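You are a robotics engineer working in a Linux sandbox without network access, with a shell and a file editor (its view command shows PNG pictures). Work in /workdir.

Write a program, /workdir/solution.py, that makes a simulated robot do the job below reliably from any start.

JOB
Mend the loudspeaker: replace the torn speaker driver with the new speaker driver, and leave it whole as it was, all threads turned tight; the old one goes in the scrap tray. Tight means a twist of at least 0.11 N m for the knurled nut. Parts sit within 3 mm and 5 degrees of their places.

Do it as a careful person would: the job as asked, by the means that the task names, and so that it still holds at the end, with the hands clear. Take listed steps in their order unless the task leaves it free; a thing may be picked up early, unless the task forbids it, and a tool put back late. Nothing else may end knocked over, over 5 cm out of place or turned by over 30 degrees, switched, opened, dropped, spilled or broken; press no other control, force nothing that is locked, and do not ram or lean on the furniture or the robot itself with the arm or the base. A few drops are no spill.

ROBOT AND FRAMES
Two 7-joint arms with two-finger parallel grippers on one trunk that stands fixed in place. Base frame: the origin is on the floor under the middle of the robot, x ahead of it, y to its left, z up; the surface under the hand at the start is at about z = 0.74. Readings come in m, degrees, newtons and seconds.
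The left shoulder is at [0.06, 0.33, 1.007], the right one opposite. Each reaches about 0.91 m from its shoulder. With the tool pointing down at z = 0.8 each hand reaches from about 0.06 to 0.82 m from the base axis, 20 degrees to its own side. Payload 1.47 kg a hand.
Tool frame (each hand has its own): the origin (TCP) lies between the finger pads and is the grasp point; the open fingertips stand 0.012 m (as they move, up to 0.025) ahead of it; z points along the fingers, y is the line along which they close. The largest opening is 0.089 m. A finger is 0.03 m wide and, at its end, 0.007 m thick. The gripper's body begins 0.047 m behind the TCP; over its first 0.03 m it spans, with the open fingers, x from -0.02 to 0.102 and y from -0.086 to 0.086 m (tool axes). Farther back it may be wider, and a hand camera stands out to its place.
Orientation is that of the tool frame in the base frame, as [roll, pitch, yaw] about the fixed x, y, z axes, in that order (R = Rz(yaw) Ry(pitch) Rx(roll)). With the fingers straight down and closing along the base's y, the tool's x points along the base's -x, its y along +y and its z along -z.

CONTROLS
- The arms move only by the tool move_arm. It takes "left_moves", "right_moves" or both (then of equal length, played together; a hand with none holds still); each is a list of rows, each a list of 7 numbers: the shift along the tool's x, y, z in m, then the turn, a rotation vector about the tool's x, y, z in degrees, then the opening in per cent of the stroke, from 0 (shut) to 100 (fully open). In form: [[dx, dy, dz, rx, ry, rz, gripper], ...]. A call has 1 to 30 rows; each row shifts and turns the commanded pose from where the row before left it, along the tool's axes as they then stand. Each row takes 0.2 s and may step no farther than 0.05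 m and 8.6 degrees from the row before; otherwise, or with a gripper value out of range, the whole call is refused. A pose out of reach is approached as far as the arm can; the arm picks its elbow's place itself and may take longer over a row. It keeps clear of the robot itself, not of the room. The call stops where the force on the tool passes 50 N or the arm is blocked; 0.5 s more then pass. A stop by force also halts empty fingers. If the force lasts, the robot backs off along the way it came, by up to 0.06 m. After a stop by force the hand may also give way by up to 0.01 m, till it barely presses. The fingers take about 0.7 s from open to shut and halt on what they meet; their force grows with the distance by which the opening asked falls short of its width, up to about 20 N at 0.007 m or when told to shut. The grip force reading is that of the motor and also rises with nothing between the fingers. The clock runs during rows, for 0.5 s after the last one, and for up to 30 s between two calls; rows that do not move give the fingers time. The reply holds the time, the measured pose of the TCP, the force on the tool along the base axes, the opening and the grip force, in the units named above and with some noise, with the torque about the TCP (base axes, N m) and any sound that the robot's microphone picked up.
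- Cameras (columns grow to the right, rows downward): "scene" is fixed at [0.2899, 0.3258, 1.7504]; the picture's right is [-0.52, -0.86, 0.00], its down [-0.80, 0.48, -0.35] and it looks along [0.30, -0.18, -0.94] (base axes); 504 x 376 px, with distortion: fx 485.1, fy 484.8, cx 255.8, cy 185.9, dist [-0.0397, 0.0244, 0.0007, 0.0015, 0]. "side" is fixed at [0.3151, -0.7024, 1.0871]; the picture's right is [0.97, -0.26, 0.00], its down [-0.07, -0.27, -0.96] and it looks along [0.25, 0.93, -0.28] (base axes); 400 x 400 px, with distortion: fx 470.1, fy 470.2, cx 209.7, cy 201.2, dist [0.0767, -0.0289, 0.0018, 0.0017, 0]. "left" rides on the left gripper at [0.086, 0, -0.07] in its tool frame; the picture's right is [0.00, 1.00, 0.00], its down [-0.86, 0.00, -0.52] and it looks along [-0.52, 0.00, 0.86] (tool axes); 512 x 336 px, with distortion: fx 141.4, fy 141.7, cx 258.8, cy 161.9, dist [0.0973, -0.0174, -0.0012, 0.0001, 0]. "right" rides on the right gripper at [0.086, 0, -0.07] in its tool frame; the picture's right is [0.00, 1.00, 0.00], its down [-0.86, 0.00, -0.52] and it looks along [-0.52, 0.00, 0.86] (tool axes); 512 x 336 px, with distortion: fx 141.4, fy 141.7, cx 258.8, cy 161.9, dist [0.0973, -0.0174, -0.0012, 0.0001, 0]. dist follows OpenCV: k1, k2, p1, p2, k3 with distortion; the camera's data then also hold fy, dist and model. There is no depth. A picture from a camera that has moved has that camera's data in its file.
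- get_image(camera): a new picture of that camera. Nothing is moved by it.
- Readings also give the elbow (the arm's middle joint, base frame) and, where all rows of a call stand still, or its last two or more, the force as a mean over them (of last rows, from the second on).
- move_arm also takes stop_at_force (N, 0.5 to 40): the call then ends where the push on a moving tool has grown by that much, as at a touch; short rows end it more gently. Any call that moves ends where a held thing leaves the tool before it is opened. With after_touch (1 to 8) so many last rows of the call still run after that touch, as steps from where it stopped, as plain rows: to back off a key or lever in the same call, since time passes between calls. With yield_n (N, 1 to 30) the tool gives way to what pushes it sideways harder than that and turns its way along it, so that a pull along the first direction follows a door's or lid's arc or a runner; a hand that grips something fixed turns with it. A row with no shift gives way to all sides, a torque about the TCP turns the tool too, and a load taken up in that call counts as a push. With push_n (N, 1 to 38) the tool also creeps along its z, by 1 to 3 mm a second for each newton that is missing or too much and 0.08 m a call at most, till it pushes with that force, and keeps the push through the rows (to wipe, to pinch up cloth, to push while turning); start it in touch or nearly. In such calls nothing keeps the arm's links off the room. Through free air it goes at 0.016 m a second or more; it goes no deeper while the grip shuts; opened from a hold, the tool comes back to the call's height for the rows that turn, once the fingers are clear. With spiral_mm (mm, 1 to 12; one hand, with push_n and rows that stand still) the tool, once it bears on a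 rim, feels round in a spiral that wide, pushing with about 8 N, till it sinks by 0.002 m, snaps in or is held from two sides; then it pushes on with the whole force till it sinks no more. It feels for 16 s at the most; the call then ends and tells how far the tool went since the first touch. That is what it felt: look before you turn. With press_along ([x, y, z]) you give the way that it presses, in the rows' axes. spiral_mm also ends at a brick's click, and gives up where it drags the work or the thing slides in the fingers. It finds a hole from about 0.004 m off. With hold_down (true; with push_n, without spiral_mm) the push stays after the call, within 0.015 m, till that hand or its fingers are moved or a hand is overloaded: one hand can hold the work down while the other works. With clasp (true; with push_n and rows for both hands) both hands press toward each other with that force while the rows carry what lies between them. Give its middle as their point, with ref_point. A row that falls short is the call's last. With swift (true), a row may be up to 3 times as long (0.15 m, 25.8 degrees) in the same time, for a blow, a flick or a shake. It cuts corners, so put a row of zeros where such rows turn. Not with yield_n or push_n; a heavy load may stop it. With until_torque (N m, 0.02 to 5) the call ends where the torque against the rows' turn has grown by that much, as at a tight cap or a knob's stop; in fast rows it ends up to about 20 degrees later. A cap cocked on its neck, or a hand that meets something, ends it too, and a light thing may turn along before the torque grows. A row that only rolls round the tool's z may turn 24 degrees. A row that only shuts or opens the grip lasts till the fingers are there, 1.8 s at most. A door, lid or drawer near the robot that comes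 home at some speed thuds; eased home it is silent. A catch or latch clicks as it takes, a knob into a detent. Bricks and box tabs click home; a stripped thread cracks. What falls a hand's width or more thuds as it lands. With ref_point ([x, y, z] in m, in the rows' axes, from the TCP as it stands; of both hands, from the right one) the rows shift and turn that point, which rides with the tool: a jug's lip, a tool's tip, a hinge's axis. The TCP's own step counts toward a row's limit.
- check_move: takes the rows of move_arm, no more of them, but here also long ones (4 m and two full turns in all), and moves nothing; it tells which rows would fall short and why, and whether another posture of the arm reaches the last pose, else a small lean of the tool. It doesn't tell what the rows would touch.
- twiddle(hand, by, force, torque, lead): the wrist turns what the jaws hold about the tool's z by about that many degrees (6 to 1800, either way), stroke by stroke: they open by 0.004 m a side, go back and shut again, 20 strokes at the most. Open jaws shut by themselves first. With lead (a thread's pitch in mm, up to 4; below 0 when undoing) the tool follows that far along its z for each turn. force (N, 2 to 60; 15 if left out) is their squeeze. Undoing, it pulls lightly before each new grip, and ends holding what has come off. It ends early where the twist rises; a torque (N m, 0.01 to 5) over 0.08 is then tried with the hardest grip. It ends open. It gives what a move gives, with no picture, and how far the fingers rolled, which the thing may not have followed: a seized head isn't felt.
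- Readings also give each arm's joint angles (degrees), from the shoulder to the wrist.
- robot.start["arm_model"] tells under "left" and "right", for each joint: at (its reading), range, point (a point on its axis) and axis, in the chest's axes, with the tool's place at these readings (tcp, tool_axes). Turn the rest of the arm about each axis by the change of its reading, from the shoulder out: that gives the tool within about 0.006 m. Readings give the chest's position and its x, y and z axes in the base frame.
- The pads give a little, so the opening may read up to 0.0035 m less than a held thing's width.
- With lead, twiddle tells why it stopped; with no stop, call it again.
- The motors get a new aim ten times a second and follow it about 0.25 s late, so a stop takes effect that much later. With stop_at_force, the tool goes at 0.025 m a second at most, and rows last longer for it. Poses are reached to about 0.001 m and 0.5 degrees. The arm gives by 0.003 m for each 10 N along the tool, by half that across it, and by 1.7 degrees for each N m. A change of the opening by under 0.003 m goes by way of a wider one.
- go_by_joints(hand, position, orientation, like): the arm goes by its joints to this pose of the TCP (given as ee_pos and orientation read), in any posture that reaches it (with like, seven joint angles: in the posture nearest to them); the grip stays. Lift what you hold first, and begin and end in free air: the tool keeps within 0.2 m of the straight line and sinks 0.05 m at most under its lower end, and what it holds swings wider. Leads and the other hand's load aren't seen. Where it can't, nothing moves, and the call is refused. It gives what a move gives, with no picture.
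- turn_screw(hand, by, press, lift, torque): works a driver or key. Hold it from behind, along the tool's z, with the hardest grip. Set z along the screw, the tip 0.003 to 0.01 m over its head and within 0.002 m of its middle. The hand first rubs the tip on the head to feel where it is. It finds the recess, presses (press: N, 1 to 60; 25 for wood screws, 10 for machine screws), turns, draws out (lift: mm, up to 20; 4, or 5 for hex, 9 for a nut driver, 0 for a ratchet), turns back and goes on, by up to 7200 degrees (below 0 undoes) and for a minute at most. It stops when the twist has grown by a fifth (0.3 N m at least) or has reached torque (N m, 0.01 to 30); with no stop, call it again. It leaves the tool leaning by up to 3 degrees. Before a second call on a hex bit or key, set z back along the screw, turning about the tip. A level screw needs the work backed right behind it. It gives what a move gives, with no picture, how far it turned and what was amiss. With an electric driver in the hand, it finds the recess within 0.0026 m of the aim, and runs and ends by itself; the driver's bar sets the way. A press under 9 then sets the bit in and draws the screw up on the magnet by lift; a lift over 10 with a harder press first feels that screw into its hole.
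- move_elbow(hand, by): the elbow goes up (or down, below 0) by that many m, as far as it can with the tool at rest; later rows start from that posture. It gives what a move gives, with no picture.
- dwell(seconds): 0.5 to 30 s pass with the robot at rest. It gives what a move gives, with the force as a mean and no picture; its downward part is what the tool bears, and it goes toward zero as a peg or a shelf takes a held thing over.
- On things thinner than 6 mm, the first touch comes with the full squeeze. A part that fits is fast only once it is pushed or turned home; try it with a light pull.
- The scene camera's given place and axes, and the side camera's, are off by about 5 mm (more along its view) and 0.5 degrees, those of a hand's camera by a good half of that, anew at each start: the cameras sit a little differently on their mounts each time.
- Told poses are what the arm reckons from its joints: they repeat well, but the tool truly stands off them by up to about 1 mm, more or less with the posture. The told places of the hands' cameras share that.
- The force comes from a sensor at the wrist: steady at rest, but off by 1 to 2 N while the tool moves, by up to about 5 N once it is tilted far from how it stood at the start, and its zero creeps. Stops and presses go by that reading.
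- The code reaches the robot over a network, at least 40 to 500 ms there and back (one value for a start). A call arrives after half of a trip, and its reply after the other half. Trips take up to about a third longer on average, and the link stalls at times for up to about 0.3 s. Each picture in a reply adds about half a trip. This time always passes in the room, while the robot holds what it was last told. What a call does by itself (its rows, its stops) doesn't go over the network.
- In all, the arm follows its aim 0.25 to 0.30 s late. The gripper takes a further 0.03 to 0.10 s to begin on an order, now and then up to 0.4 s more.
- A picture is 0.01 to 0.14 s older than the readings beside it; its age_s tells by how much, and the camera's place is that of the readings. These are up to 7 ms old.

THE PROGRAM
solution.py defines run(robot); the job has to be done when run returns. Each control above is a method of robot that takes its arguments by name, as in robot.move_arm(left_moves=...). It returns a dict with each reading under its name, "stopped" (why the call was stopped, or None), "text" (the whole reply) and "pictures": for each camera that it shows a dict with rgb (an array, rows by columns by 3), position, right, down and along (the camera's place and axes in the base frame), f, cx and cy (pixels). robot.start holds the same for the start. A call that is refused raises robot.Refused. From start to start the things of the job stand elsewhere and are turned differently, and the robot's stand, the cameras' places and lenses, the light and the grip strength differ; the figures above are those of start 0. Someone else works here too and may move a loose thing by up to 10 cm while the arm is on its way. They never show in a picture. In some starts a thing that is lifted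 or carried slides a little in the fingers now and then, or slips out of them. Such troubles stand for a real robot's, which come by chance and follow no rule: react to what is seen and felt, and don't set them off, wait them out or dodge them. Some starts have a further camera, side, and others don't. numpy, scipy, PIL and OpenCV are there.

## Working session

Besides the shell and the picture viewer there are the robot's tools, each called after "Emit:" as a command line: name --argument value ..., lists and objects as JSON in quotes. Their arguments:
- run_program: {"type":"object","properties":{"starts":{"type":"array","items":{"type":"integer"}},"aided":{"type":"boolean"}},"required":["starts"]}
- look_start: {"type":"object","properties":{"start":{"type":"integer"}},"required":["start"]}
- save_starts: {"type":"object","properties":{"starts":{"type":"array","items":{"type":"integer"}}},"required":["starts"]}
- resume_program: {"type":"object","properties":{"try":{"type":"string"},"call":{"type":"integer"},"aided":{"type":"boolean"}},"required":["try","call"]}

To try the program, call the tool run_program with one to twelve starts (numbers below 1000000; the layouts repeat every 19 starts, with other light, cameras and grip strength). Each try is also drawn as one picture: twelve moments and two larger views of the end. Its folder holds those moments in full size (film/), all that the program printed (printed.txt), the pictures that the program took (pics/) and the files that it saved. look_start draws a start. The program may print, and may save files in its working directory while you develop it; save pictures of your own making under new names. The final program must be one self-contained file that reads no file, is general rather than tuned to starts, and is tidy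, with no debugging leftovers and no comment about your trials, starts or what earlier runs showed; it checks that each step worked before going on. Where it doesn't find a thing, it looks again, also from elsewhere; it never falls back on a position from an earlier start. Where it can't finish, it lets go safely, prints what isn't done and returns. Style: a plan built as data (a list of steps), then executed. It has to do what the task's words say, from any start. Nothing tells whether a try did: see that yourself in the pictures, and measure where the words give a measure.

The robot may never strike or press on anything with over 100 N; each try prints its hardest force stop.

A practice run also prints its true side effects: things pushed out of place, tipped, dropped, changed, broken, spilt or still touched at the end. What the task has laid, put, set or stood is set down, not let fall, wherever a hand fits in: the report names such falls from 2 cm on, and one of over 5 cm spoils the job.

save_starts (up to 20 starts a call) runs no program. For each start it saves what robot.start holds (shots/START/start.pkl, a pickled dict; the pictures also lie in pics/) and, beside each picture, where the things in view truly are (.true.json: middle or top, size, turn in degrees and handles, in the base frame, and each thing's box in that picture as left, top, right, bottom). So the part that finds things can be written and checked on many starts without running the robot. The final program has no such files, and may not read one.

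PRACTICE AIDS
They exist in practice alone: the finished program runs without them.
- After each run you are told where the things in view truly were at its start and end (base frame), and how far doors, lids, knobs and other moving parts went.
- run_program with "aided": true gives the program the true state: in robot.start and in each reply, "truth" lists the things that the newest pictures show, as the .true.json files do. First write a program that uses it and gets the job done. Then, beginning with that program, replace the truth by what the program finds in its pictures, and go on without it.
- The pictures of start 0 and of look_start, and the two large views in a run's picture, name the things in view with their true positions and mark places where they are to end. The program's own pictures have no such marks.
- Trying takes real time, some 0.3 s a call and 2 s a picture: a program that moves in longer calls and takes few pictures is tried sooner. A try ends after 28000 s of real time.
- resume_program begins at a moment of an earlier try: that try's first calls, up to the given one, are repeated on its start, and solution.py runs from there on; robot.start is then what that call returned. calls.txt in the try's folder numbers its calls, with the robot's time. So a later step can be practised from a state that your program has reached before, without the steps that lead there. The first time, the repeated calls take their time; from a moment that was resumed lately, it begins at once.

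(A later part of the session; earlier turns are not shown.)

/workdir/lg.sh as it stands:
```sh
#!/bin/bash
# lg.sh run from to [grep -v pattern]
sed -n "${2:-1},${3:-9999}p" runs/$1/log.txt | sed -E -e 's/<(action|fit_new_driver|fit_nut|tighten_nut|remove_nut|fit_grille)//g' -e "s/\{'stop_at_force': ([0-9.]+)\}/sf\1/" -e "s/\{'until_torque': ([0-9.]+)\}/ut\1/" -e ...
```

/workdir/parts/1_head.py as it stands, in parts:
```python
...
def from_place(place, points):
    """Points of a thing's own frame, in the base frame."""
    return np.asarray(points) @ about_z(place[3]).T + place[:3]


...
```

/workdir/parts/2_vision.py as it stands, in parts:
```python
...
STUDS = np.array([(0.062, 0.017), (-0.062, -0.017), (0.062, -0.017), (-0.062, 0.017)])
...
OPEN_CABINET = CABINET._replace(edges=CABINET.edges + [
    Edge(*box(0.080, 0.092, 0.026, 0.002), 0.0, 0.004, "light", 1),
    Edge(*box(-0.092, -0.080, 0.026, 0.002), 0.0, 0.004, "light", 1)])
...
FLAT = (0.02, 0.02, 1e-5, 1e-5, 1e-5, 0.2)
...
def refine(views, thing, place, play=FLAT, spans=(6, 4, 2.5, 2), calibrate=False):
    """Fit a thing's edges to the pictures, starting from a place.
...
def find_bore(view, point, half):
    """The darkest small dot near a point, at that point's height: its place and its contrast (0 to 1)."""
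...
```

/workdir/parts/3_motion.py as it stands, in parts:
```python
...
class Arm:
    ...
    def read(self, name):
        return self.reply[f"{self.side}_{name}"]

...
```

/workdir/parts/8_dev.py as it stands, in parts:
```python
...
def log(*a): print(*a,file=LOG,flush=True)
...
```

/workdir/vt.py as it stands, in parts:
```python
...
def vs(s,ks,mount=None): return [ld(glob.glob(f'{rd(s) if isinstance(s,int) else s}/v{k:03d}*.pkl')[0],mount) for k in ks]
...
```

```bash
cd /workdir && ./lg.sh 024_start8 | tail -n 75
```

```text
546 1049.0 l fingers<release_nut [0.5839,0.1789,0.8545] [126.4] F [0.38,-0.24,-0.4] T 0.0 w 0.0224 0.0 
547 1049.8 l rise<release_nut [0.5837,0.1793,0.8813] [126.4] F [-0.1,-0.5,-0.5] T -0.01 w 0.0224 0.1 
===== 20 turn nut 4 tight after call 547
548 1050.9 l fingers<straddle_nut [0.5837,0.1791,0.8811] [126.4] F [0.1,-0.34,-0.49] T 0.0 w 0.0224 0.1 
549 1051.8 l rise<hover<over_cabinet [0.5836,0.1792,0.8866] [126.4] F [0.1,-0.2,-0.3] T -0.01 w 0.0224 0.1 
550 1052.7 l rise<hover<over_cabinet [0.5838,0.1795,0.9105] [126.4] F [0.2,-0.4,-0.8] T 0.0 w 0.0224 0.1 
551 1054.3 l glide<hover<over_cabinet [0.5526,0.3037,0.9107] [141.3] F [0.3,-0.3,-0.1] T 0.0 w 0.0224 0.1 
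552 1055.1 l glide<hover<over_cabinet [0.5525,0.3033,0.8866] [141.2] F [0.3,-0.3,-0.3] T -0.01 w 0.0224 0.0 
553 1056.0 l glide<hover<over_cabinet [0.5538,0.3034,0.8854] [141.2] F [0.3,-0.2,-0.4] T 0.01 w 0.0224 0.0 
554 1057.0 l travel<hover<over_cabinet [0.5539,0.3033,0.8866] [140.7] F [-0.1,-0.4,-0.3] T 0.0 w 0.0224 0.0 
555 PIC 42 left over_cabinet<straddle_nut
 refine cabinet [ 0.5688 0.24 0.815 -61.6377] tilt 0.0 share 0.99
556 1058.1 l glide<straddle_nut [0.5546,0.3026,0.8713] [140.7] F [0.2,-0.3,0.1] T 0.0 w 0.0224 0.1 
557 1059.9 l lower<straddle_nut sf3.0 [0.5545,0.303,0.8551] [140.8] F [0.3,-0.5,-0.3] T 0.0 w 0.0224 0.0 
558 1060.8 l twist [0.5544,0.303,0.855] [140.8] F [0.39,-0.43,-0.27] T 0.0 w 0.0224 0.0 
559 1061.6 l twist [0.5545,0.303,0.855] [140.8] F [0.32,-0.41,-0.35] T 0.0 w 0.0224 0.0 
560 1062.5 l twist [0.5545,0.303,0.855] [140.8] F [0.42,-0.34,-0.43] T 0.0 w 0.0224 0.0 
561 1063.5 l regrip_nut<turn_nut [0.5551,0.3039,0.855] [140.8] F [1.44,1.17,-0.42] T 0.02 w 0.014 27.6 
562 1066.6 l turn_nut [0.5527,0.3039,0.8543] [-147.0] F [-2.9,2.0,1.2] T 0.16 w 0.0136 28.0 
563 1071.2 l regrip_nut<turn_nut [0.555,0.3039,0.8553] [140.9] F [1.8,1.5,-0.3] T 0.0 w 0.0136 28.2 
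564 1074.3 l turn_nut [0.5527,0.3042,0.8546] [-147.2] F [-2.3,1.9,0.9] T 0.2 w 0.0136 27.4 
565 1078.9 l regrip_nut<turn_nut [0.5549,0.3038,0.8546] [140.8] F [2.0,1.4,-0.3] T -0.01 w 0.0136 28.0 
566 1082.0 l turn_nut [0.552,0.3038,0.8542] [-146.9] F [-2.5,2.0,-0.5] T 0.18 w 0.0132 27.9 
567 1086.2 l regrip_nut<turn_nut [0.5548,0.3036,0.8553] [141.1] F [1.9,1.9,-0.5] T 0.0 w 0.0136 27.7 
568 1089.3 l turn_nut [0.552,0.3041,0.8543] [-147.0] F [-3.4,1.9,0.0] T 0.18 w 0.0132 27.6 
569 1093.9 l regrip_nut [0.5547,0.3035,0.8549] [141.0] F [1.7,1.5,-0.4] T -0.03 w 0.0136 27.5 
570 1094.8 l twist [0.5547,0.3035,0.8549] [141.0] F [1.95,1.64,-0.35] T 0.0 w 0.0136 27.8 
571 1095.6 l twist [0.5547,0.3035,0.8549] [141.0] F [1.96,1.74,-0.38] T -0.01 w 0.0136 28.2 
572 1096.5 l twist [0.5547,0.3035,0.8549] [141.0] F [1.94,1.74,-0.32] T -0.01 w 0.0136 27.5 
573 1097.9 l turn_nut {'until_torque': np.float64(0.1375)} [0.5548,0.3027,0.8549] [125.9] F [1.5,-0.2,-0.3] T -0.03 w 0.0132 27.7 row 5 the torque grew by the amount asked 
574 1098.9 l fingers<release_nut [0.5537,0.3032,0.8548] [125.9] F [0.52,-0.33,-0.37] T 0.0 w 0.0224 0.0 
575 1099.8 l rise<release_nut [0.554,0.3034,0.8804] [126.0] F [0.3,-0.2,-0.6] T 0.0 w 0.0224 0.1 
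===== 21 put the grille back after call 575
576 1100.7 l rise<hover<over_cabinet [0.5535,0.3033,0.886] [125.9] F [0.0,-0.2,-0.5] T -0.01 w 0.0224 0.1 
577 1102.9 l glide<hover<over_cabinet [0.5546,0.3037,0.8862] [-54.6] F [0.0,-0.1,-0.6] T -0.01 w 0.0224 0.0 
578 1104.0 l glide<hover<over_cabinet [0.568,0.2406,0.8855] [-61.5] F [0.4,0.0,-0.5] T 0.0 w 0.0224 0.0 
579 1105.1 l travel<hover<over_cabinet [0.5686,0.2397,0.8859] [-61.5] F [0.0,-0.1,-0.5] T -0.01 w 0.0224 0.0 
580 PIC 43 left over_cabinet
 refine cabinet [ 0.5678 0.2407 0.815 -61.2671] tilt 0.0 share 0.97
581 1106.5 l fingers<take [0.5686,0.2398,0.8858] [-61.5] F [-0.01,0.05,-0.49] T 0.0 w 0.0832 0.0 
582 1107.4 l rise<hover<spot [0.5684,0.2397,0.9113] [-61.5] F [0.1,0.0,-0.5] T 0.0 w 0.0832 0.1 
583 1108.9 l glide<hover<spot [0.5685,0.2398,0.9111] [12.5] F [0.0,-0.5,-0.6] T 0.0 w 0.0832 0.1 
584 1110.5 l glide<hover<spot [0.7074,0.3012,0.9204] [19.9] F [0.2,-0.6,-0.8] T -0.01 w 0.0832 0.0 
585 PIC 44 left glance<spot<take
 search grille [ 0.757 0.312 0.74 110. ] 0.80
 refine grille [ 0.7479 0.312 0.74 111.7767] tilt 0.0 share 0.62
586 1112.2 l glide<hover<take [0.7077,0.301,0.9203] [110.8] F [0.1,-0.3,-0.3] T 0.0 w 0.0832 0.1 
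587 1113.4 l glide<hover<take [0.7492,0.3121,0.8177] [111.9] F [0.6,-0.3,0.1] T -0.01 w 0.0832 0.1 
588 1114.3 l glide<hover<take [0.7463,0.3118,0.814] [111.9] F [0.0,-0.2,-0.3] T 0.0 w 0.0832 0.0 
589 1115.5 l travel<hover<take [0.7479,0.3119,0.8162] [111.8] F [0.1,-0.3,-0.5] T -0.01 w 0.0832 0.0 
590 PIC 45 left take
 refine grille [ 0.7457 0.3114 0.74 110.122 ] tilt 0.0 share 0.92
591 1116.7 l glide<take [0.7455,0.3109,0.8023] [110.1] F [0.1,-0.2,0.0] T -0.01 w 0.0832 0.0 
592 1119.0 l lower<take sf4.0 [0.7455,0.3113,0.7665] [110.1] F [0.2,-0.2,-0.5] T -0.01 w 0.0832 0.0 
593 1120.8 l fingers<take [0.7456,0.3115,0.7668] [110.1] F [0.16,-0.15,-0.33] T -0.02 w 0.0588 28.0 
594 1122.2 l rise<take [0.7458,0.3105,0.7821] [110.1] F [0.0,-0.1,-1.0] T -0.02 w 0.0588 27.6 
595 1123.8 l rise<carry<carry_to_cabinet [0.7455,0.3113,0.9113] [110.1] F [0.1,-0.1,-0.9] T -0.01 w 0.0588 27.9 
596 1125.9 l glide<hover<carry [0.7459,0.3112,0.9102] [-43.5] F [-0.2,-0.5,-1.0] T -0.02 w 0.0588 27.0 
597 1128.1 l glide<hover<carry [0.4704,0.1877,0.9102] [-60.9] F [0.2,-0.3,-1.3] T -0.02 w 0.0588 27.6 
598 1129.0 l glide<hover<carry [0.4721,0.1873,0.9117] [-61.5] F [0.1,-0.2,-1.1] T -0.01 w 0.0588 28.3 
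599 1130.7 l travel<hover<carry [0.4711,0.188,0.9109] [-61.5] F [0.3,-0.4,-0.6] T -0.01 w 0.0588 28.2 
600 PIC 46 left sight_held<carry_to_cabinet
 refine grille [ 0.469 0.1899 0.8839 -61.7144] tilt 0.1 share 0.58
 refine cabinet [ 0.5686 0.2409 0.815 -61.0986] tilt 0.0 share 0.96
601 1132.9 l glide<hover<carry [0.568,0.2401,0.9119] [-61.2] F [0.2,-0.2,-1.2] T 0.0 w 0.0588 28.1 
602 PIC 47 left sight_held
 refine grille [ 0.5657 0.2416 0.8845 -61.3624] tilt 0.4 share 0.75
603 1135.0 l glide<bring_over_seat [0.5709,0.2394,0.8712] [-61.2] F [0.1,-0.5,-1.0] T 0.0 w 0.0588 27.5 
604 1137.0 l lower sf3.0 [0.5709,0.239,0.8494] [-61.2] F [0.1,-0.4,-1.0] T -0.01 w 0.0588 27.3 
605 1138.5 l lower sf6.0 [0.5711,0.2392,0.8471] [-61.2] F [-0.3,-0.5,0.0] T -0.03 w 0.0588 27.8 row 5 TOUCH 
606 1139.6 l fingers<let_go [0.571,0.2393,0.8472] [-61.2] F [0.03,-0.44,-0.3] T -0.01 w 0.0752 0.1 
607 1140.6 l rise<let_go [0.5709,0.2391,0.8974] [-61.2] F [-0.1,-0.5,-0.8] T 0.0 w 0.0752 0.1 
===== 22 take the hands away after call 607
608 1142.1 l rise<rest<stand_clear [0.5707,0.2396,1.0308] [-61.2] F [0.3,0.0,-0.9] T 0.0 w 0.0752 0.1 
609 1144.2 l travel<rest<stand_clear [0.2501,0.5497,1.0817] [0.0] F [0.2,-0.3,-0.3] T 0.0 w 0.0752 0.1 
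```

```bash
cd /workdir && for s in 0 3 8; do echo == $s; grep -n "refine cabinet\|find_bore\|=====" runs/024_start$s/log.txt | cut -c1-170 | sed -E 's/  +/ /g' | awk '{printf "%s\n",$0}' | head -44; done
```

```text
== 0
1:===== 0 find the loudspeaker, the new driver and the scrap tray after call 0
14: refine cabinet [ 0.8172 -0.1723 0.815 -2.7925] tilt 0.0 share 0.10
16: refine cabinet [ 0.6095 0.1769 0.815 -123.922 ] tilt 0.0 share 0.86
18: refine cabinet [ 0.2322 0.3714 0.815 -91.9704] tilt 0.0 share 0.04
20: refine cabinet [ 0.6015 0.1827 0.815 -124.497 ] tilt 0.0 share 0.83
42: refine cabinet [ 0.6109 0.1855 0.815 -124.1979] tilt 0.0 share 0.55
64: refine cabinet [ 0.6054 0.1809 0.815 -124.3198] tilt 0.0 share 0.76 mount [-0.0033 -0.0031 0.003 0.0043 -0.0034 -0.0007]
65:===== 1 take the grille off after call 36
88:===== 2 measure the open cabinet after call 55
96: refine cabinet [ 0.6049 0.1808 0.815 -124.3705] tilt 0.0 share 0.78
112: refine cabinet [ 0.6052 0.1807 0.815 -124.2864] tilt 0.0 share 0.91 mount [-0.0036 -0.0031 0.0026 0.0041 -0.0017 -0. ]
113:===== 3 take nut 1 off after call 77
119: refine cabinet [ 0.6053 0.1814 0.815 -124.2366] tilt 0.0 share 0.91
154:===== 4 take nut 2 off after call 116
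160: refine cabinet [ 0.6049 0.1807 0.815 -124.2849] tilt 0.0 share 0.89
195:===== 5 take nut 3 off after call 155
201: refine cabinet [ 0.6052 0.1811 0.815 -124.1568] tilt 0.0 share 0.98
236:===== 6 take nut 4 off after call 194
242: refine cabinet [ 0.6038 0.1807 0.815 -124.494 ] tilt 0.0 share 0.87
277:===== 7 put the torn driver in the scrap tray after call 233
337:===== 8 put the new driver in after call 282
360: refine cabinet [ 0.6042 0.1804 0.815 -124.5957] tilt 0.0 share 0.90
366: refine cabinet [ 0.6042 0.1807 0.815 -124.5495] tilt 0.0 share 0.87
370: refine cabinet [ 0.604 0.1807 0.815 -124.5337] tilt 0.0 share 0.76
378: refine cabinet [ 0.6041 0.1807 0.815 -124.5831] tilt 0.0 share 0.93
380:===== 9 put nut 1 on after call 313
385: refine cabinet [ 0.604 0.1811 0.815 -124.6037] tilt 0.0 share 0.91
386: find_bore [0.6167 0.1349 0.832 ] 0.46 off [-1.4875 3.7258]
== 3
1:===== 0 find the loudspeaker, the new driver and the scrap tray after call 0
14: refine cabinet [ 0.798 -0.1062 0.815 121.8873] tilt 0.0 share 0.29
16: refine cabinet [ 0.6389 0.1821 0.815 -131.9493] tilt 0.0 share 0.90
18: refine cabinet [ 0.2424 0.3742 0.815 -94.9113] tilt 0.0 share 0.03
20: refine cabinet [ 0.6457 0.1916 0.815 -131.501 ] tilt 0.0 share 0.79
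42: refine cabinet [ 0.6353 0.1773 0.815 -131.9729] tilt 0.0 share 0.79
61: refine cabinet [ 0.6378 0.1789 0.815 -132.219 ] tilt 0.0 share 0.79 mount [ 0.0003 0.0022 -0.0013 0.0004 0.0011 -0.0045]
62:===== 1 take the grille off after call 33
85:===== 2 measure the open cabinet after call 52
93: refine cabinet [ 0.6373 0.1789 0.815 -132.2511] tilt 0.0 share 0.87
108: refine cabinet [ 0.6377 0.1788 0.815 -132.5747] tilt 0.0 share 0.94 mount [-0.0004 0.0028 -0.0018 0.0014 0.0051 -0.0103]
109:===== 3 take nut 1 off after call 73
115: refine cabinet [ 0.6384 0.1792 0.815 -132.5653] tilt 0.0 share 0.94
150:===== 4 take nut 2 off after call 112
156: refine cabinet [ 0.637 0.1785 0.815 -132.6001] tilt 0.0 share 0.85
191:===== 5 take nut 3 off after call 151
197: refine cabinet [ 0.6384 0.1784 0.815 -132.5535] tilt 0.0 share 0.99
232:===== 6 take nut 4 off after call 190
238: refine cabinet [ 0.6366 0.179 0.815 -132.721 ] tilt 0.0 share 0.87
273:===== 7 put the torn driver in the scrap tray after call 229
328:===== 8 put the new driver in after call 273
351: refine cabinet [ 0.6379 0.1776 0.815 -132.7852] tilt 0.0 share 0.96
357: refine cabinet [ 0.6377 0.1786 0.815 -132.7246] tilt 0.0 share 0.98
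361: refine cabinet [ 0.6375 0.1784 0.815 -132.707 ] tilt 0.0 share 0.81
370: refine cabinet [ 0.6379 0.1788 0.815 -132.6562] tilt 0.0 share 0.96
372:===== 9 put nut 1 on after call 305
377: refine cabinet [ 0.6382 0.1788 0.815 -132.8156] tilt 0.0 share 0.98
378: find_bore [0.6462 0.1268 0.832 ] 0.73 off [ 1.055 -0.6798]
393:===== 10 screw nut 1 down after call 323
399: refine cabinet [ 0.6388 0.1792 0.815 -132.6308] tilt 0.0 share 0.98
420:===== 11 put nut 2 on after call 348
428: refine cabinet [ 0.6369 0.1779 0.815 -132.6398] tilt 0.0 share 0.90
429: find_bore [0.631 0.2281 0.832 ] 0.69 off [ 1.1854 -1.0863]
445:===== 12 screw nut 2 down after call 370
452: refine cabinet [ 0.6369 0.1783 0.815 -132.5752] tilt 0.0 share 0.98
473:===== 13 put nut 3 on after call 396
481: refine cabinet [ 0.6375 0.1781 0.815 -132.4177] tilt 0.0 share 0.96
482: find_bore [0.5879 0.1793 0.832 ] 0.72 off [ 2.2164 -1.46 ]
== 8
1:===== 0 find the loudspeaker, the new driver and the scrap tray after call 0
15: refine cabinet [ 0.3056 -0.3573 0.815 -94.2426] tilt 0.0 share 0.08
17: refine cabinet [ 0.5719 0.2445 0.815 -62.7075] tilt 0.0 share 0.76
19: refine cabinet [ 0.6015 0.1857 0.815 117.2097] tilt 0.0 share 0.68
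21: refine cabinet [ 0.5712 0.2359 0.815 -62.8824] tilt 0.0 share 0.99
42: refine cabinet [ 0.5704 0.2369 0.815 -62.8883] tilt 0.0 share 0.79
61: refine cabinet [ 0.5724 0.2412 0.815 -62.8981] tilt 0.0 share 0.80 mount [ 0.0009 0.0034 0.0008 -0.0019 0.002 0.0001]
62:===== 1 take the grille off after call 33
84:===== 2 measure the open cabinet after call 51
93: refine cabinet [ 0.5722 0.2414 0.815 -62.9571] tilt 0.0 share 0.87
108: refine cabinet [ 0.5724 0.241 0.815 -62.7273] tilt 0.0 share 0.91 mount [0.0012 0.0039 0.0003 0.0008 0.0017 0.0029]
109:===== 3 take nut 1 off after call 73
115: refine cabinet [ 0.5719 0.2416 0.815 -62.6848] tilt 0.0 share 0.96
150:===== 4 take nut 2 off after call 112
156: refine cabinet [ 0.5732 0.2405 0.815 -62.5895] tilt 0.0 share 0.95
191:===== 5 take nut 3 off after call 151
197: refine cabinet [ 0.5719 0.2409 0.815 -62.5776] tilt 0.0 share 0.98
232:===== 6 take nut 4 off after call 190
238: refine cabinet [ 0.573 0.2406 0.815 -62.6544] tilt 0.0 share 0.94
273:===== 7 put the torn driver in the scrap tray after call 229
306:===== 8 put the new driver in after call 254
331: refine cabinet [ 0.5728 0.2413 0.815 -62.6532] tilt 0.0 share 0.95
336: refine cabinet [ 0.5721 0.2414 0.815 -62.7712] tilt 0.0 share 0.98
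340: refine cabinet [ 0.5723 0.2414 0.815 -62.8118] tilt 0.0 share 0.90
347: refine cabinet [ 0.5722 0.2413 0.815 -62.8013] tilt 0.0 share 0.84
349:===== 9 put nut 1 on after call 285
354: refine cabinet [ 0.5719 0.2412 0.815 -62.8601] tilt 0.0 share 0.98
355: find_bore [0.6217 0.2285 0.832 ] 0.56 off [-0.9126 -1.5946]
371:===== 10 screw nut 1 down after call 304
378: refine cabinet [ 0.5722 0.2409 0.815 -62.7519] tilt 0.0 share 0.81
397:===== 11 put nut 2 on after call 328
404: refine cabinet [ 0.5728 0.2411 0.815 -62.5722] tilt 0.0 share 0.94
405: find_bore [0.5222 0.2493 0.832 ] 0.54 off [ 0.1126 -2.6649]
421:===== 12 screw nut 2 down after call 349
428: refine cabinet [ 0.5728 0.241 0.815 -62.4517] tilt 0.0 share 0.99
449:===== 13 put nut 3 on after call 375
456: refine cabinet [ 0.5714 0.241 0.815 -62.1677] tilt 0.0 share 0.97
457: find_bore [0.5502 0.1907 0.832 ] 0.51 off [-1.3033 -2.5299]
473:===== 14 screw nut 3 down after call 396
480: refine cabinet [ 0.5713 0.2411 0.815 -62.1897] tilt 0.0 share 0.86
499:===== 15 put nut 4 on after call 420
506: refine cabinet [ 0.571 0.2401 0.815 -62.3462] tilt 0.0 share 0.95
507: find_bore [0.5906 0.2854 0.832 ] 0.54 off [-0.5038 -2.5437]
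523:===== 16 screw nut 4 down after call 441
```

```bash
cd /workdir && cat vt.py vm.py; ls runs/024_start3 | head -80 | tr '\n' ' '
```

```text
import pickle,glob,numpy as np,sys,time,cv2,os
exec(''.join(open(f).read() for f in sorted(glob.glob('/workdir/parts/[1-2]_*.py'))))
np.set_printoptions(precision=2,suppress=True,linewidth=200)
from vm import vm
def rd(s): return f'runs/{"014" if s<10 else "015"}_start{s}'
def ld(f,mount=None):
    d=pickle.load(open(f,'rb')); v=View(d['pic'],d.get('mount') if mount is None else mount,d['pose'],d['width'] or 0,d.get('datum',np.zeros(3))); v.truth=d['truth']; v.raw=d['pic']['rgb']; v.tool=d['pose']; v.d=d; return v
def vs(s,ks,mount=None): return [ld(glob.glob(f'{rd(s) if isinstance(s,int) else s}/v{k:03d}*.pkl')[0],mount) for k in ks]
def err(p,t,sym=360,dz=None):
    return np.array([1000*(p[0]-t['centre'][0]),1000*(p[1]-t['centre'][1]),(p[3]-t['yaw']+sym/2)%sym-sym/2])
def draw(v,thing,place,span=2,k=2):
    im=cv2.resize(v.raw,None,fx=k,fy=k,interpolation=cv2.INTER_CUBIC); m=cv2.resize(v.clear,None,fx=k,fy=k)<0.5; im[m]=im[m]//2+np.array([0,60,0],np.uint8)
    for e in thing.edges:
        l,a,f,w,_=trace(v,e,place[:3],about_z(place[3]),span); p=v.project(from_place(place,l))
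        for q,g,ww,n in zip(p,f,w,a):
            ok=ww>0 and abs((q-g)@n)<0.8
            x,y=((q+.5)*k).astype(int); im[y:y+1,x:x+1]=(0,255,0) if ok else (255,0,0)
    return im
def resid(v,e,place,span=2):
    "per point: metric outward offset, outward slope of the ray (per height), facing, normal, weight"
    o,A=place[:3],about_z(place[3]); l,a,f,w,_=trace(v,e,o,A,span)
    idx=[np.argmin(np.abs(e.points-q[:2]).sum(1)) for q in l]; n=e.normals[idx] if len(l) else np.zeros((0,2))
    p=v.project(l@A.T+o); p2=v.project((l+0.001*np.c_[n,0*n[:,0]])@A.T+o)
    d=np.sum((f-p)*a,1)/np.sum((p2-p)*a,1)
    cam=(v.position-o)@A; r=l-cam; sl=np.sum(r[:,:2]*n,1)/-r[:,2]
    return np.c_[d,sl,n,w,l[:,:2],np.abs(np.sum((p2-p)*a,1))]
def report(name,R,groups):
    for gname,m in groups(R).items():
        for side,mm in(('face',R[:,1]<0),('away',R[:,1]>=0)):
            r=R[m&mm&(R[:,4]>0.3)]
            if len(r)<30: continue
            A=np.c_[np.ones(len(r)),r[:,1]]; w=r[:,7].copy()
            for _ in range(5):
                c=np.linalg.lstsq(A*w[:,None],r[:,0]*w,rcond=None)[0]; e=(r[:,0]-A@c)*r[:,7]; w=r[:,7]/np.sqrt(1+(e/0.3)**2)
            print(f'{name} {gname} {side} n={len(r)} offset {c[0]:.2f} height {c[1]:.2f} slope range {r[:,1].min():.1f} {r[:,1].max():.1f} mean {np.median(r[:,0]):.2f} sd px {np.median(np.abs(e))*1.5:.2f}')
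G=lambda R:{'x+':R[:,2]>.8,'x-':R[:,2]<-.8,'y':np.abs(R[:,3])>.8}
import sys,pickle,glob,numpy as np
from PIL import Image
def vm(files,out,cols,scale=1):
    ims=[Image.fromarray(pickle.load(open(f,'rb'))['pic']['rgb']) if isinstance(f,str) else Image.fromarray(f) for f in files]
    w=max(i.width for i in ims);h=max(i.height for i in ims)
    M=Image.new('RGB',(w*cols,h*((len(ims)+cols-1)//cols)))
    for k,i in enumerate(ims): M.paste(i,((k%cols)*w,(k//cols)*h))
    if scale!=1: M=M.resize((int(M.width*scale),int(M.height*scale)),Image.LANCZOS)
    M.save(out)
if __name__=='__main__': vm(sys.argv[4:],sys.argv[1],int(sys.argv[2]),float(sys.argv[3]))
calls.txt film film.png log.txt pics printed.txt solution.py state00.pkl state01.pkl state02.pkl state03.pkl state04.pkl state05.pkl state06.pkl state07.pkl state08.pkl state09.pkl state10.pkl state11.pkl state12.pkl state13.pkl v001_right.pkl v002_left.pkl v003_left.pkl v004_scene.pkl v005_left.pkl v006_left.pkl v007_left.pkl v008_left.pkl v009_left.pkl v010_left.pkl v011_left.pkl v012_left.pkl v013_left.pkl v014_left.pkl v015_left.pkl v016_left.pkl v017_left.pkl v018_left.pkl v019_left.pkl v020_left.pkl v021_left.pkl v022_left.pkl v023_right.pkl v024_right.pkl v025_right.pkl v026_right.pkl v027_left.pkl v028_left.pkl v029_left.pkl v030_left.pkl v031_left.pkl v032_left.pkl v033_left.pkl v034_left.pkl v035_left.pkl v036_left.pkl v037_left.pkl v038_left.pkl v039_scene.pkl 
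```

```bash
cd /workdir && cat > t9.py <<'E'
from vt import *
np.set_printoptions(precision=4,suppress=True)
for run in sys.argv[1:]:
    print('==',run)
    L=open(f'runs/{run}/log.txt').read().split('\n')
    ks=[int(l.split()[2]) for l in L if ' PIC ' in l and 'calibrate' in l]
    V=vs(f'runs/{run}',ks); m=V[-1].d['mount'].copy()
    for v in V: v.mount=m
    t=V[-1].truth; c=t['loudspeaker cabinet'][0]; print(c['centre'],c['yaw'],[n['centre'] for n in t['knurled nut']],t['torn speaker driver'][0]['centre'],V[0].d['datum'])
    p=V[-1].d['places']['cabinet']
    for play in (FLAT,(0.02,0.02,1e-5,0.03,0.03,0.2),(0.02,0.02,0.005,0.03,0.03,0.2)):
        f=refine(V[4:],OPEN_CABINET,p,play=play,spans=(4,3,2,2,2),calibrate=True); print(f,m)
    f=refine(V[4:],OPEN_CABINET,p,spans=(4,3,2,2,2),calibrate=True)
    for v in V[4:]:
        g=refine([v],OPEN_CABINET,f.place,play=(0.02,0.02,0.005,0.03,0.03,0.2),spans=(3,2,2))
        print(v.tool[0],g.place,round(g.tilt,2),[np.round(1000*(find_bore(v,from_place(f.place,(*s,0.020)),0.004)[0]-from_place(f.place,(*s,0.02)))[:2],1) for s in STUDS], round(v.d['pic'].get('age_s',0),2))
    print([from_place(f.place,(*s,0)) for s in STUDS])
E
python3 t9.py 024_start0 024_start3 024_start8
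```

```text
== 024_start0
[0.588, 0.153, 0.783] -124.0 [[0.626, 0.241, 0.826], [0.655, 0.222, 0.826], [0.557, 0.138, 0.826], [0.585, 0.119, 0.826]] [0.606, 0.18, 0.806] [0.     0.     0.0003]
Fit(place=array([   0.6052,    0.1807,    0.815 , -124.2867]), tilt=np.float64(1.9090959104164224e-06), share=np.float64(0.907580546277113)) [-0.0036 -0.0031  0.0026  0.004  -0.0017 -0.    ]
Fit(place=array([   0.6052,    0.1808,    0.815 , -124.2793]), tilt=np.float64(0.08444518282543319), share=np.float64(0.9095430356622807)) [-0.0035 -0.0031  0.0026  0.0041 -0.0018  0.0001]
Fit(place=array([   0.6052,    0.1808,    0.8117, -124.2788]), tilt=np.float64(0.08482848296518225), share=np.float64(0.9093802718273547)) [-0.0035 -0.0015 -0.0002  0.0038 -0.0018  0.0001]
[0.6046 0.1808 0.89  ] [   0.6053    0.1808    0.8146 -124.2961] 0.51 [array([ 0. , -0.4]), array([0.4, 0.6]), array([ 0. , -0.3]), array([0.7, 0.3])] 0.1
[0.5774 0.1404 0.8901] [   0.6054    0.1806    0.8152 -124.341 ] 0.05 [array([-0.2, -0.5]), array([-4., -4.]), array([-0.3, -0.2]), array([-4., -4.])] 0.11
[0.633  0.2221 0.8899] [   0.6054    0.1807    0.8155 -124.2686] 0.19 [array([-0.4, -1. ]), array([-0.1,  0.1]), array([-0.5, -0.9]), array([ 0.4, -0.3])] 0.11
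[0.6047 0.1814 0.8903] [   0.6049    0.1807    0.8153 -124.1947] 0.54 [array([-0.3, -0.4]), array([0.1, 0.4]), array([-2.8, -3.4]), array([0.1, 0.2])] 0.1
[array([0.5843, 0.1199, 0.815 ]), array([0.6261, 0.2415, 0.815 ]), array([0.5562, 0.1391, 0.815 ]), array([0.6542, 0.2224, 0.815 ])]
== 024_start3
[0.616, 0.158, 0.783] -132.0 [[0.666, 0.24, 0.826], [0.692, 0.217, 0.826], [0.584, 0.147, 0.826], [0.609, 0.125, 0.826]] [0.638, 0.182, 0.806] [0.     0.     0.0002]
Fit(place=array([   0.6377,    0.1788,    0.815 , -132.5746]), tilt=np.float64(1.4787793334710982e-06), share=np.float64(0.937101810581451)) [-0.0004  0.0028 -0.0018  0.0014  0.0051 -0.0103]
Fit(place=array([   0.6377,    0.1788,    0.815 , -132.5704]), tilt=np.float64(0.059748025842798674), share=np.float64(0.937101810581451)) [-0.0004  0.0028 -0.0018  0.0013  0.0051 -0.0103]
Fit(place=array([   0.6377,    0.1788,    0.8176, -132.5695]), tilt=np.float64(0.055353534822880836), share=np.float64(0.937101810581451)) [-0.0004  0.0015  0.0004  0.0015  0.0051 -0.0102]
[0.638  0.1788 0.8901] [   0.6376    0.1786    0.8151 -132.548 ] 0.38 [array([-0.1, -0.6]), array([0.4, 0.7]), array([-0.2, -0.3]), array([0.7, 0.3])] 0.05
[0.6037 0.1418 0.8897] [   0.6377    0.1791    0.8148 -132.6172] 0.25 [array([0., 0.]), array([-4., -4.]), array([-0.2,  0. ]), array([0.6, 0.3])] 0.03
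[0.6702 0.2164 0.8895] [   0.6375    0.1783    0.8147 -132.4661] 0.13 [array([-0.7, -1.6]), array([0.1, 0.1]), array([-1., -1.]), array([ 0.3, -0. ])] 0.04
[0.6378 0.1789 0.8901] [   0.6376    0.179     0.8152 -132.5586] 0.49 [array([-0.4, -0.5]), array([0.3, 0.6]), array([-0.6, -0.4]), array([0.6, 0.3])] 0.04
[array([0.6083, 0.1217, 0.815 ]), array([0.6671, 0.236 , 0.815 ]), array([0.5832, 0.1447, 0.815 ]), array([0.6921, 0.213 , 0.815 ])]
== 024_start8
[0.587, 0.216, 0.783] -63.0 [[0.529, 0.291, 0.826], [0.559, 0.307, 0.826], [0.585, 0.181, 0.826], [0.616, 0.197, 0.826]] [0.572, 0.244, 0.806] [0.     0.     0.0011]
Fit(place=array([  0.5724,   0.241 ,   0.815 , -62.7272]), tilt=np.float64(1.2401778567452335e-05), share=np.float64(0.911964586320843)) [0.0012 0.0039 0.0003 0.0008 0.0016 0.0029]
Fit(place=array([  0.5723,   0.2412,   0.815 , -62.7781]), tilt=np.float64(0.30963741481775175), share=np.float64(0.914004055437436)) [0.0012 0.0038 0.0006 0.0007 0.0014 0.0021]
Fit(place=array([  0.5723,   0.2412,   0.8164, -62.778 ]), tilt=np.float64(0.3045334977432797), share=np.float64(0.914004055437436)) [0.0012 0.0031 0.0018 0.0008 0.0014 0.0021]
[0.5725 0.241  0.8899] [  0.5723   0.2413   0.8149 -62.7048] 0.22 [array([0.3, 0. ]), array([-0.5,  0.5]), array([0.1, 0. ]), array([-1.7, -3.1])] 0.04
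[0.5956 0.1966 0.8896] [  0.572    0.2419   0.8141 -62.8032] 0.2 [array([-0.1,  0.3]), array([0.1, 0.3]), array([-0.1,  0.1]), array([0. , 0.5])] 0.02
[0.549  0.2858 0.8895] [  0.5725   0.241    0.8149 -62.7498] 0.31 [array([ 0.3, -0.5]), array([-0.1,  0.4]), array([-1.1, -1.2]), array([-0. ,  0.3])] 0.05
[0.5723 0.2407 0.8903] [  0.5724   0.2411   0.8147 -62.8568] 0.38 [array([ 0.2, -0.1]), array([-0.1,  0.6]), array([ 0. , -0.2]), array([0. , 0.6])] 0.04
[array([0.6159, 0.1937, 0.815 ]), array([0.5289, 0.2884, 0.815 ]), array([0.5857, 0.1781, 0.815 ]), array([0.5591, 0.3039, 0.815 ])]
```

```bash
cd /workdir && ./lg.sh 024_start8 109 152; ./lg.sh 024_start3 109 152; grep "PIC" runs/024_start8/log.txt | sed -n '17,21p;33,36p' | cut -c1-400
```

```text
===== 3 take nut 1 off after call 73
74 98.9 l fingers<straddle_nut [0.5722,0.2407,0.891] [125.1] F [-0.08,-0.21,-0.28] T 0.01 w 0.0216 0.1 
75 101.9 l glide<hover<over_cabinet [0.5719,0.2408,0.8912] [-154.1] F [-0.1,-0.2,-0.3] T 0.0 w 0.0216 0.0 
76 103.0 l glide<hover<over_cabinet [0.6164,0.1934,0.8852] [-157.8] F [0.0,-0.4,-0.2] T 0.01 w 0.0216 0.1 
77 104.5 l travel<hover<over_cabinet [0.6158,0.1935,0.886] [-157.7] F [-0.2,-0.3,-0.2] T 0.01 w 0.0216 0.1 
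78 PIC 17 left over_cabinet<straddle_nut
 refine cabinet [ 0.5719 0.2416 0.815 -62.6848] tilt 0.0 share 0.96
79 105.5 l glide<straddle_nut [0.6156,0.1939,0.8709] [-157.7] F [0.1,-0.2,0.1] T 0.0 w 0.0216 0.1 
80 107.4 l lower<straddle_nut sf3.0 [0.6154,0.1938,0.854] [-157.7] F [0.2,-0.2,0.0] T 0.01 w 0.0216 0.0 
81 108.4 l regrip_nut<turn_nut [0.615,0.1954,0.854] [-157.6] F [-1.11,1.35,0.4] T 0.01 w 0.014 28.0 
82 111.5 l turn_nut [0.6152,0.1961,0.8545] [130.8] F [0.4,2.9,-0.2] T -0.01 w 0.014 28.2 
83 115.7 l regrip_nut<turn_nut [0.6151,0.1953,0.8545] [-157.8] F [-0.9,2.6,0.5] T 0.0 w 0.0128 27.5 
84 118.7 l turn_nut [0.6154,0.1958,0.855] [130.3] F [-1.8,2.7,2.6] T -0.02 w 0.0128 28.1 
85 123.0 l regrip_nut<turn_nut [0.6151,0.1954,0.8546] [-157.6] F [-2.2,1.9,1.0] T 0.0 w 0.014 27.3 
86 126.0 l turn_nut [0.6152,0.196,0.8553] [130.6] F [-1.5,2.5,1.8] T -0.01 w 0.014 28.4 
87 130.7 l regrip_nut<turn_nut [0.615,0.1954,0.8541] [-158.0] F [-2.1,2.4,0.0] T 0.0 w 0.0136 27.7 
88 133.7 l turn_nut [0.6154,0.1957,0.8547] [130.6] F [-1.3,2.7,-0.4] T 0.0 w 0.0132 28.0 
89 137.9 l regrip_nut<turn_nut [0.6152,0.1953,0.8547] [-157.7] F [-1.4,2.0,0.4] T -0.01 w 0.014 27.9 
90 141.0 l turn_nut [0.6155,0.1958,0.855] [130.7] F [-0.5,3.1,1.3] T 0.0 w 0.014 28.0 
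91 145.2 l regrip_nut<turn_nut [0.6152,0.1954,0.8547] [-157.8] F [-1.4,2.3,0.7] T -0.01 w 0.0136 27.5 
92 148.3 l turn_nut [0.6155,0.1959,0.8552] [130.5] F [-1.6,2.4,1.9] T 0.0 w 0.0136 27.8 
93 152.6 l regrip_nut<turn_nut [0.6153,0.1954,0.8545] [-157.8] F [-1.2,2.0,-0.1] T 0.02 w 0.0132 27.9 
94 155.7 l turn_nut [0.6155,0.1959,0.8551] [130.4] F [-2.2,2.8,1.8] T -0.01 w 0.0128 27.6 
95 156.9 l load<nut_is_caught [0.6156,0.1958,0.8551] [130.5] F [-1.85,2.64,2.04] T 0.02 w 0.0128 28.1 
96 157.8 l nut_is_caught [0.6156,0.1958,0.8552] [130.5] F [1.4,2.4,-3.5] T 0.01 w 0.0128 27.9 
97 159.0 l load<nut_is_caught [0.6155,0.1958,0.8552] [130.5] F [1.36,2.42,-3.45] T 0.01 w 0.0128 28.4 
98 159.9 l nut_is_caught [0.6156,0.1958,0.8551] [130.5] F [-0.7,2.6,0.1] T 0.01 w 0.0128 27.7 
99 164.1 l regrip_nut<turn_nut [0.6151,0.1952,0.8544] [-158.0] F [-1.8,2.0,0.5] T -0.01 w 0.014 27.9 
100 167.1 l turn_nut [0.6155,0.1955,0.8548] [130.5] F [-1.0,2.6,0.0] T 0.0 w 0.014 28.2 
101 168.4 l load<nut_is_caught [0.6155,0.1955,0.8548] [130.4] F [-1.03,2.66,0.02] T 0.0 w 0.014 27.9 
102 169.2 l nut_is_caught [0.6154,0.1957,0.8564] [130.4] F [-0.2,2.8,-0.6] T 0.0 w 0.014 28.0 
103 170.5 l load<nut_is_caught [0.6154,0.1957,0.8564] [130.4] F [-0.36,2.84,-0.67] T 0.0 w 0.014 27.7 
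104 171.7 l load<nut_is_caught [0.6154,0.1957,0.8565] [130.4] F [-0.45,2.84,-0.62] T 0.0 w 0.014 27.7 
105 173.3 l nut_is_caught [0.616,0.196,0.86] [130.1] F [0.0,-0.2,-0.4] T 0.0 w 0.014 28.0 
106 175.4 l load<nut_is_caught [0.6154,0.1947,0.8597] [130.0] F [-0.14,-0.14,-0.3] T 0.01 w 0.014 27.9 
107 176.6 l rise [0.6159,0.1947,0.8666] [130.1] F [-0.1,-0.2,-0.5] T 0.0 w 0.014 28.2 
108 178.3 l glide [0.6154,0.1944,0.867] [23.8] F [-0.1,-0.2,-0.2] T 0.01 w 0.014 27.8 
109 179.7 l glide [0.623,0.2307,0.8668] [27.3] F [0.1,-0.4,-0.4] T 0.0 w 0.014 27.9 
110 182.8 l lower sf1.5 [0.6228,0.2305,0.8478] [27.3] F [0.3,-0.3,0.1] T 0.01 w 0.014 27.3 row 12 TOUCH 
111 183.8 l fingers<release_nut [0.6228,0.2304,0.8478] [27.3] F [0.17,-0.22,-0.1] T 0.01 w 0.022 0.0 
112 184.7 l rise<release_nut [0.6225,0.2309,0.8805] [27.3] F [0.1,0.0,-0.5] T 0.01 w 0.022 0.0 
===== 4 take nut 2 off after call 112
113 185.5 l fingers<straddle_nut [0.6227,0.2305,0.881] [27.3] F [-0.13,-0.14,-0.19] T 0.0 w 0.022 0.0 
114 186.3 l rise<hover<over_cabinet [0.6223,0.2305,0.8864] [27.3] F [-0.1,-0.1,-0.1] T -0.01 w 0.022 0.1 
===== 3 take nut 1 off after call 73
74 94.1 l fingers<straddle_nut [0.6377,0.1789,0.8899] [120.1] F [-0.06,-0.09,-0.21] T -0.01 w 0.0216 0.1 
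75 97.1 l glide<hover<over_cabinet [0.6374,0.1792,0.8909] [-158.9] F [-0.2,0.1,-0.1] T 0.01 w 0.0216 0.2 
76 98.0 l glide<hover<over_cabinet [0.6075,0.1216,0.8853] [-164.8] F [0.0,0.1,0.2] T 0.0 w 0.0216 0.0 
77 99.8 l travel<hover<over_cabinet [0.6078,0.1216,0.8852] [-164.8] F [0.1,0.0,-0.2] T 0.0 w 0.0216 0.0 
78 PIC 17 left over_cabinet<straddle_nut
 refine cabinet [ 0.6384 0.1792 0.815 -132.5653] tilt 0.0 share 0.94
79 100.7 l glide<straddle_nut [0.6093,0.1217,0.8703] [-164.8] F [-0.4,-0.5,-0.2] T 0.01 w 0.0216 0.0 
80 102.5 l lower<straddle_nut sf3.0 [0.609,0.1217,0.8539] [-164.8] F [-0.1,-0.4,0.0] T 0.02 w 0.0216 0.1 
81 103.5 l regrip_nut<turn_nut [0.6084,0.123,0.8533] [-164.7] F [-1.29,0.87,0.29] T 0.04 w 0.0136 28.2 
82 106.4 l turn_nut [0.6084,0.1215,0.8536] [123.2] F [-3.4,0.9,-0.1] T 0.01 w 0.0128 27.9 
83 110.6 l regrip_nut<turn_nut [0.6089,0.1229,0.8542] [-164.6] F [-1.4,1.7,1.3] T -0.02 w 0.0141 27.8 
84 113.6 l turn_nut [0.6074,0.123,0.8544] [123.3] F [-3.7,2.5,1.6] T -0.01 w 0.0132 27.9 
85 118.2 l regrip_nut<turn_nut [0.6086,0.1229,0.8536] [-164.7] F [-1.5,2.0,-0.2] T 0.0 w 0.0141 27.6 
86 121.2 l turn_nut [0.6081,0.1224,0.8536] [123.4] F [-3.8,2.2,-0.2] T 0.0 w 0.0141 27.5 
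87 125.4 l regrip_nut<turn_nut [0.6089,0.123,0.8543] [-165.0] F [-0.6,2.2,0.4] T -0.01 w 0.0136 27.3 
88 128.4 l turn_nut [0.608,0.1224,0.8541] [123.2] F [-2.4,1.5,0.7] T 0.01 w 0.0132 28.0 
89 133.0 l regrip_nut<turn_nut [0.6092,0.123,0.8539] [-164.8] F [-1.3,2.2,0.3] T 0.01 w 0.0141 27.7 
90 135.9 l turn_nut [0.6075,0.1229,0.8536] [123.2] F [-3.7,2.8,1.1] T 0.0 w 0.0128 27.4 
91 140.6 l regrip_nut<turn_nut [0.6086,0.1227,0.8539] [-165.0] F [-2.1,1.7,0.3] T -0.01 w 0.0141 27.8 
92 143.5 l turn_nut [0.6081,0.1223,0.8539] [123.5] F [-2.7,1.4,-0.1] T 0.0 w 0.0141 27.7 
93 148.3 l regrip_nut<turn_nut [0.6091,0.1228,0.8544] [-164.8] F [-1.1,2.3,0.3] T -0.02 w 0.0136 27.9 
94 151.3 l turn_nut [0.6081,0.1223,0.8542] [123.4] F [-2.7,1.2,0.3] T -0.01 w 0.0132 28.1 
95 152.7 l load<nut_is_caught [0.6081,0.1223,0.8542] [123.4] F [-2.9,1.27,0.6] T -0.02 w 0.0132 27.9 
96 153.4 l nut_is_caught [0.6081,0.1223,0.8543] [123.2] F [-2.2,0.4,-4.1] T -0.01 w 0.0132 27.4 
97 154.6 l load<nut_is_caught [0.6081,0.1223,0.8543] [123.2] F [-2.79,0.43,-4.38] T -0.01 w 0.0132 28.2 
98 155.4 l nut_is_caught [0.6081,0.1223,0.8543] [123.2] F [-4.8,0.9,-0.2] T -0.01 w 0.0132 27.9 
99 160.0 l regrip_nut<turn_nut [0.6088,0.1228,0.8541] [-164.8] F [-1.4,2.1,0.7] T -0.01 w 0.0141 28.1 
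100 163.2 l turn_nut [0.6077,0.123,0.8541] [123.5] F [-3.0,2.8,0.8] T 0.01 w 0.0132 28.2 
101 164.4 l load<nut_is_caught [0.6077,0.123,0.8541] [123.6] F [-2.86,3.23,0.39] T 0.0 w 0.0132 28.4 
102 165.2 l nut_is_caught [0.6075,0.1231,0.8552] [123.6] F [-1.9,2.4,-1.0] T 0.0 w 0.0132 28.1 
103 166.4 l load<nut_is_caught [0.6075,0.1231,0.8555] [123.6] F [-2.27,2.51,-1.09] T 0.0 w 0.0132 27.9 
104 167.6 l load<nut_is_caught [0.6075,0.1231,0.8555] [123.6] F [-2.34,2.46,-1.09] T 0.0 w 0.0132 28.2 
105 168.3 l nut_is_caught [0.6088,0.1214,0.8591] [123.4] F [-0.1,-0.4,-0.2] T 0.01 w 0.0132 27.9 
106 169.5 l load<nut_is_caught [0.6088,0.1217,0.8588] [123.3] F [-0.1,-0.21,-0.46] T -0.01 w 0.0132 28.0 
107 170.7 l rise [0.6087,0.1224,0.8666] [123.3] F [-0.1,-0.1,-0.7] T 0.01 w 0.0132 28.2 
108 172.8 l glide [0.6092,0.1213,0.8662] [-43.9] F [-0.2,-0.2,-0.6] T 0.0 w 0.0132 27.0 
109 174.2 l glide [0.6451,0.1274,0.8661] [-42.6] F [-0.2,-0.1,-0.5] T 0.0 w 0.0132 28.0 
110 177.3 l lower sf1.5 [0.6453,0.1278,0.8468] [-42.6] F [0.1,-0.2,-0.2] T 0.01 w 0.0132 27.6 row 12 TOUCH 
111 178.3 l fingers<release_nut [0.6453,0.1278,0.8468] [-42.6] F [-0.12,-0.07,-0.32] T 0.01 w 0.0224 0.1 
112 179.2 l rise<release_nut [0.6457,0.1281,0.8808] [-42.6] F [0.0,-0.2,0.0] T 0.02 w 0.0224 0.0 
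===== 4 take nut 2 off after call 112
113 180.0 l fingers<straddle_nut [0.6456,0.1281,0.8803] [-42.6] F [-0.11,-0.16,-0.19] T 0.02 w 0.0224 0.1 
114 180.8 l rise<hover<over_cabinet [0.6453,0.1283,0.8856] [-42.6] F [0.0,-0.1,-0.1] T 0.01 w 0.0224 0.1 
78 PIC 17 left over_cabinet<straddle_nut<remove_nut cabinet:[([0.587,0.216,0.783],-63.0,0)] new:[([0.587,0.535,0.765],-75.0,0)] nut:[([0.529,0.291,0.826],-63.0,0),([0.559,0.307,0.826],-63.0,0),([0.585,0.181,0.826],-63.0,0),([0.616,0.197,0.826],-63.0,0)] grille:[([0.745,0.314,0.753],110.0,0)] torn:[([0.572,0.244,0.806],-63.0,0)]
117 PIC 18 left over_cabinet<straddle_nut<remove_nut cabinet:[([0.587,0.216,0.783],-63.0,0)] new:[([0.587,0.535,0.765],-75.0,0)] nut:[([0.529,0.291,0.826],-63.0,0),([0.559,0.307,0.826],-63.0,0),([0.585,0.181,0.826],-63.0,0),([0.622,0.231,0.823],-21.0,0)] grille:[([0.745,0.314,0.753],110.0,0)] torn:[([0.572,0.244,0.806],-63.0,0)]
156 PIC 19 left over_cabinet<straddle_nut<remove_nut cabinet:[([0.587,0.216,0.783],-63.0,0)] new:[([0.587,0.535,0.765],-75.0,0)] nut:[([0.522,0.252,0.823],-66.0,0),([0.559,0.307,0.826],-63.0,0),([0.585,0.181,0.826],-63.0,0)] grille:[([0.745,0.314,0.753],110.0,0)] torn:[([0.572,0.244,0.806],-63.0,0)]
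195 PIC 20 left over_cabinet<straddle_nut<remove_nut cabinet:[([0.587,0.215,0.783],-63.0,0)] new:[([0.587,0.535,0.765],-75.0,0)] nut:[([0.522,0.252,0.823],-66.0,0),([0.559,0.307,0.826],-63.0,0),([0.55,0.194,0.823],2.0,0),([0.622,0.231,0.823],-21.0,0)] grille:[([0.745,0.314,0.753],110.0,0)] torn:[([0.572,0.244,0.806],-63.0,0)]
235 PIC 21 left glance<spot<scrap_torn_driver cabinet:[([0.587,0.215,0.783],-63.0,0)] new:[([0.587,0.535,0.765],-75.0,0)] nut:[([0.522,0.252,0.823],-66.0,0),([0.55,0.194,0.823],2.0,0)] grille:[([0.745,0.314,0.753],110.0,0)] torn:[([0.572,0.244,0.806],-63.0,0)]
334 PIC 33 left over_cabinet<fit_nut<action cabinet:[([0.587,0.216,0.783],-63.0,0)] new:[([0.573,0.244,0.806],118.0,0)] nut:[([0.522,0.252,0.823],-66.0,0),([0.593,0.289,0.823],-40.0,0),([0.551,0.194,0.823],2.0,0),([0.616,0.197,0.826],-21.0,0)] grille:[([0.745,0.314,0.753],110.0,0)] torn:[([0.6,-0.059,0.765],-89.0,0)]
355 PIC 34 left over_cabinet<straddle_nut<run_nut_down cabinet:[([0.587,0.216,0.783],-62.0,0)] new:[([0.572,0.244,0.806],118.0,0)] nut:[([0.528,0.291,0.83],116.0,0),([0.593,0.289,0.823],-40.0,0),([0.551,0.194,0.823],3.0,0),([0.616,0.197,0.826],-21.0,0)] grille:[([0.745,0.314,0.753],110.0,0)] torn:[([0.6,-0.059,0.765],-89.0,0)]
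381 PIC 35 left over_cabinet<fit_nut<action cabinet:[([0.586,0.215,0.783],-62.0,0)] new:[([0.572,0.243,0.806],118.0,0)] nut:[([0.527,0.29,0.826],-44.0,0),([0.591,0.289,0.823],-39.0,0),([0.55,0.193,0.823],3.0,0),([0.615,0.197,0.826],-20.0,0)] grille:[([0.745,0.314,0.753],110.0,0)] torn:[([0.6,-0.059,0.765],-89.0,0)]
402 PIC 36 left over_cabinet<straddle_nut<run_nut_down cabinet:[([0.586,0.215,0.783],-62.0,0)] new:[([0.572,0.243,0.806],118.0,0)] nut:[([0.527,0.29,0.826],-44.0,0),([0.591,0.289,0.823],-39.0,0),([0.585,0.181,0.83],177.0,0),([0.615,0.197,0.826],-20.0,0)] grille:[([0.745,0.314,0.753],110.0,0)] torn:[([0.6,-0.059,0.765],-89.0,0)]
```

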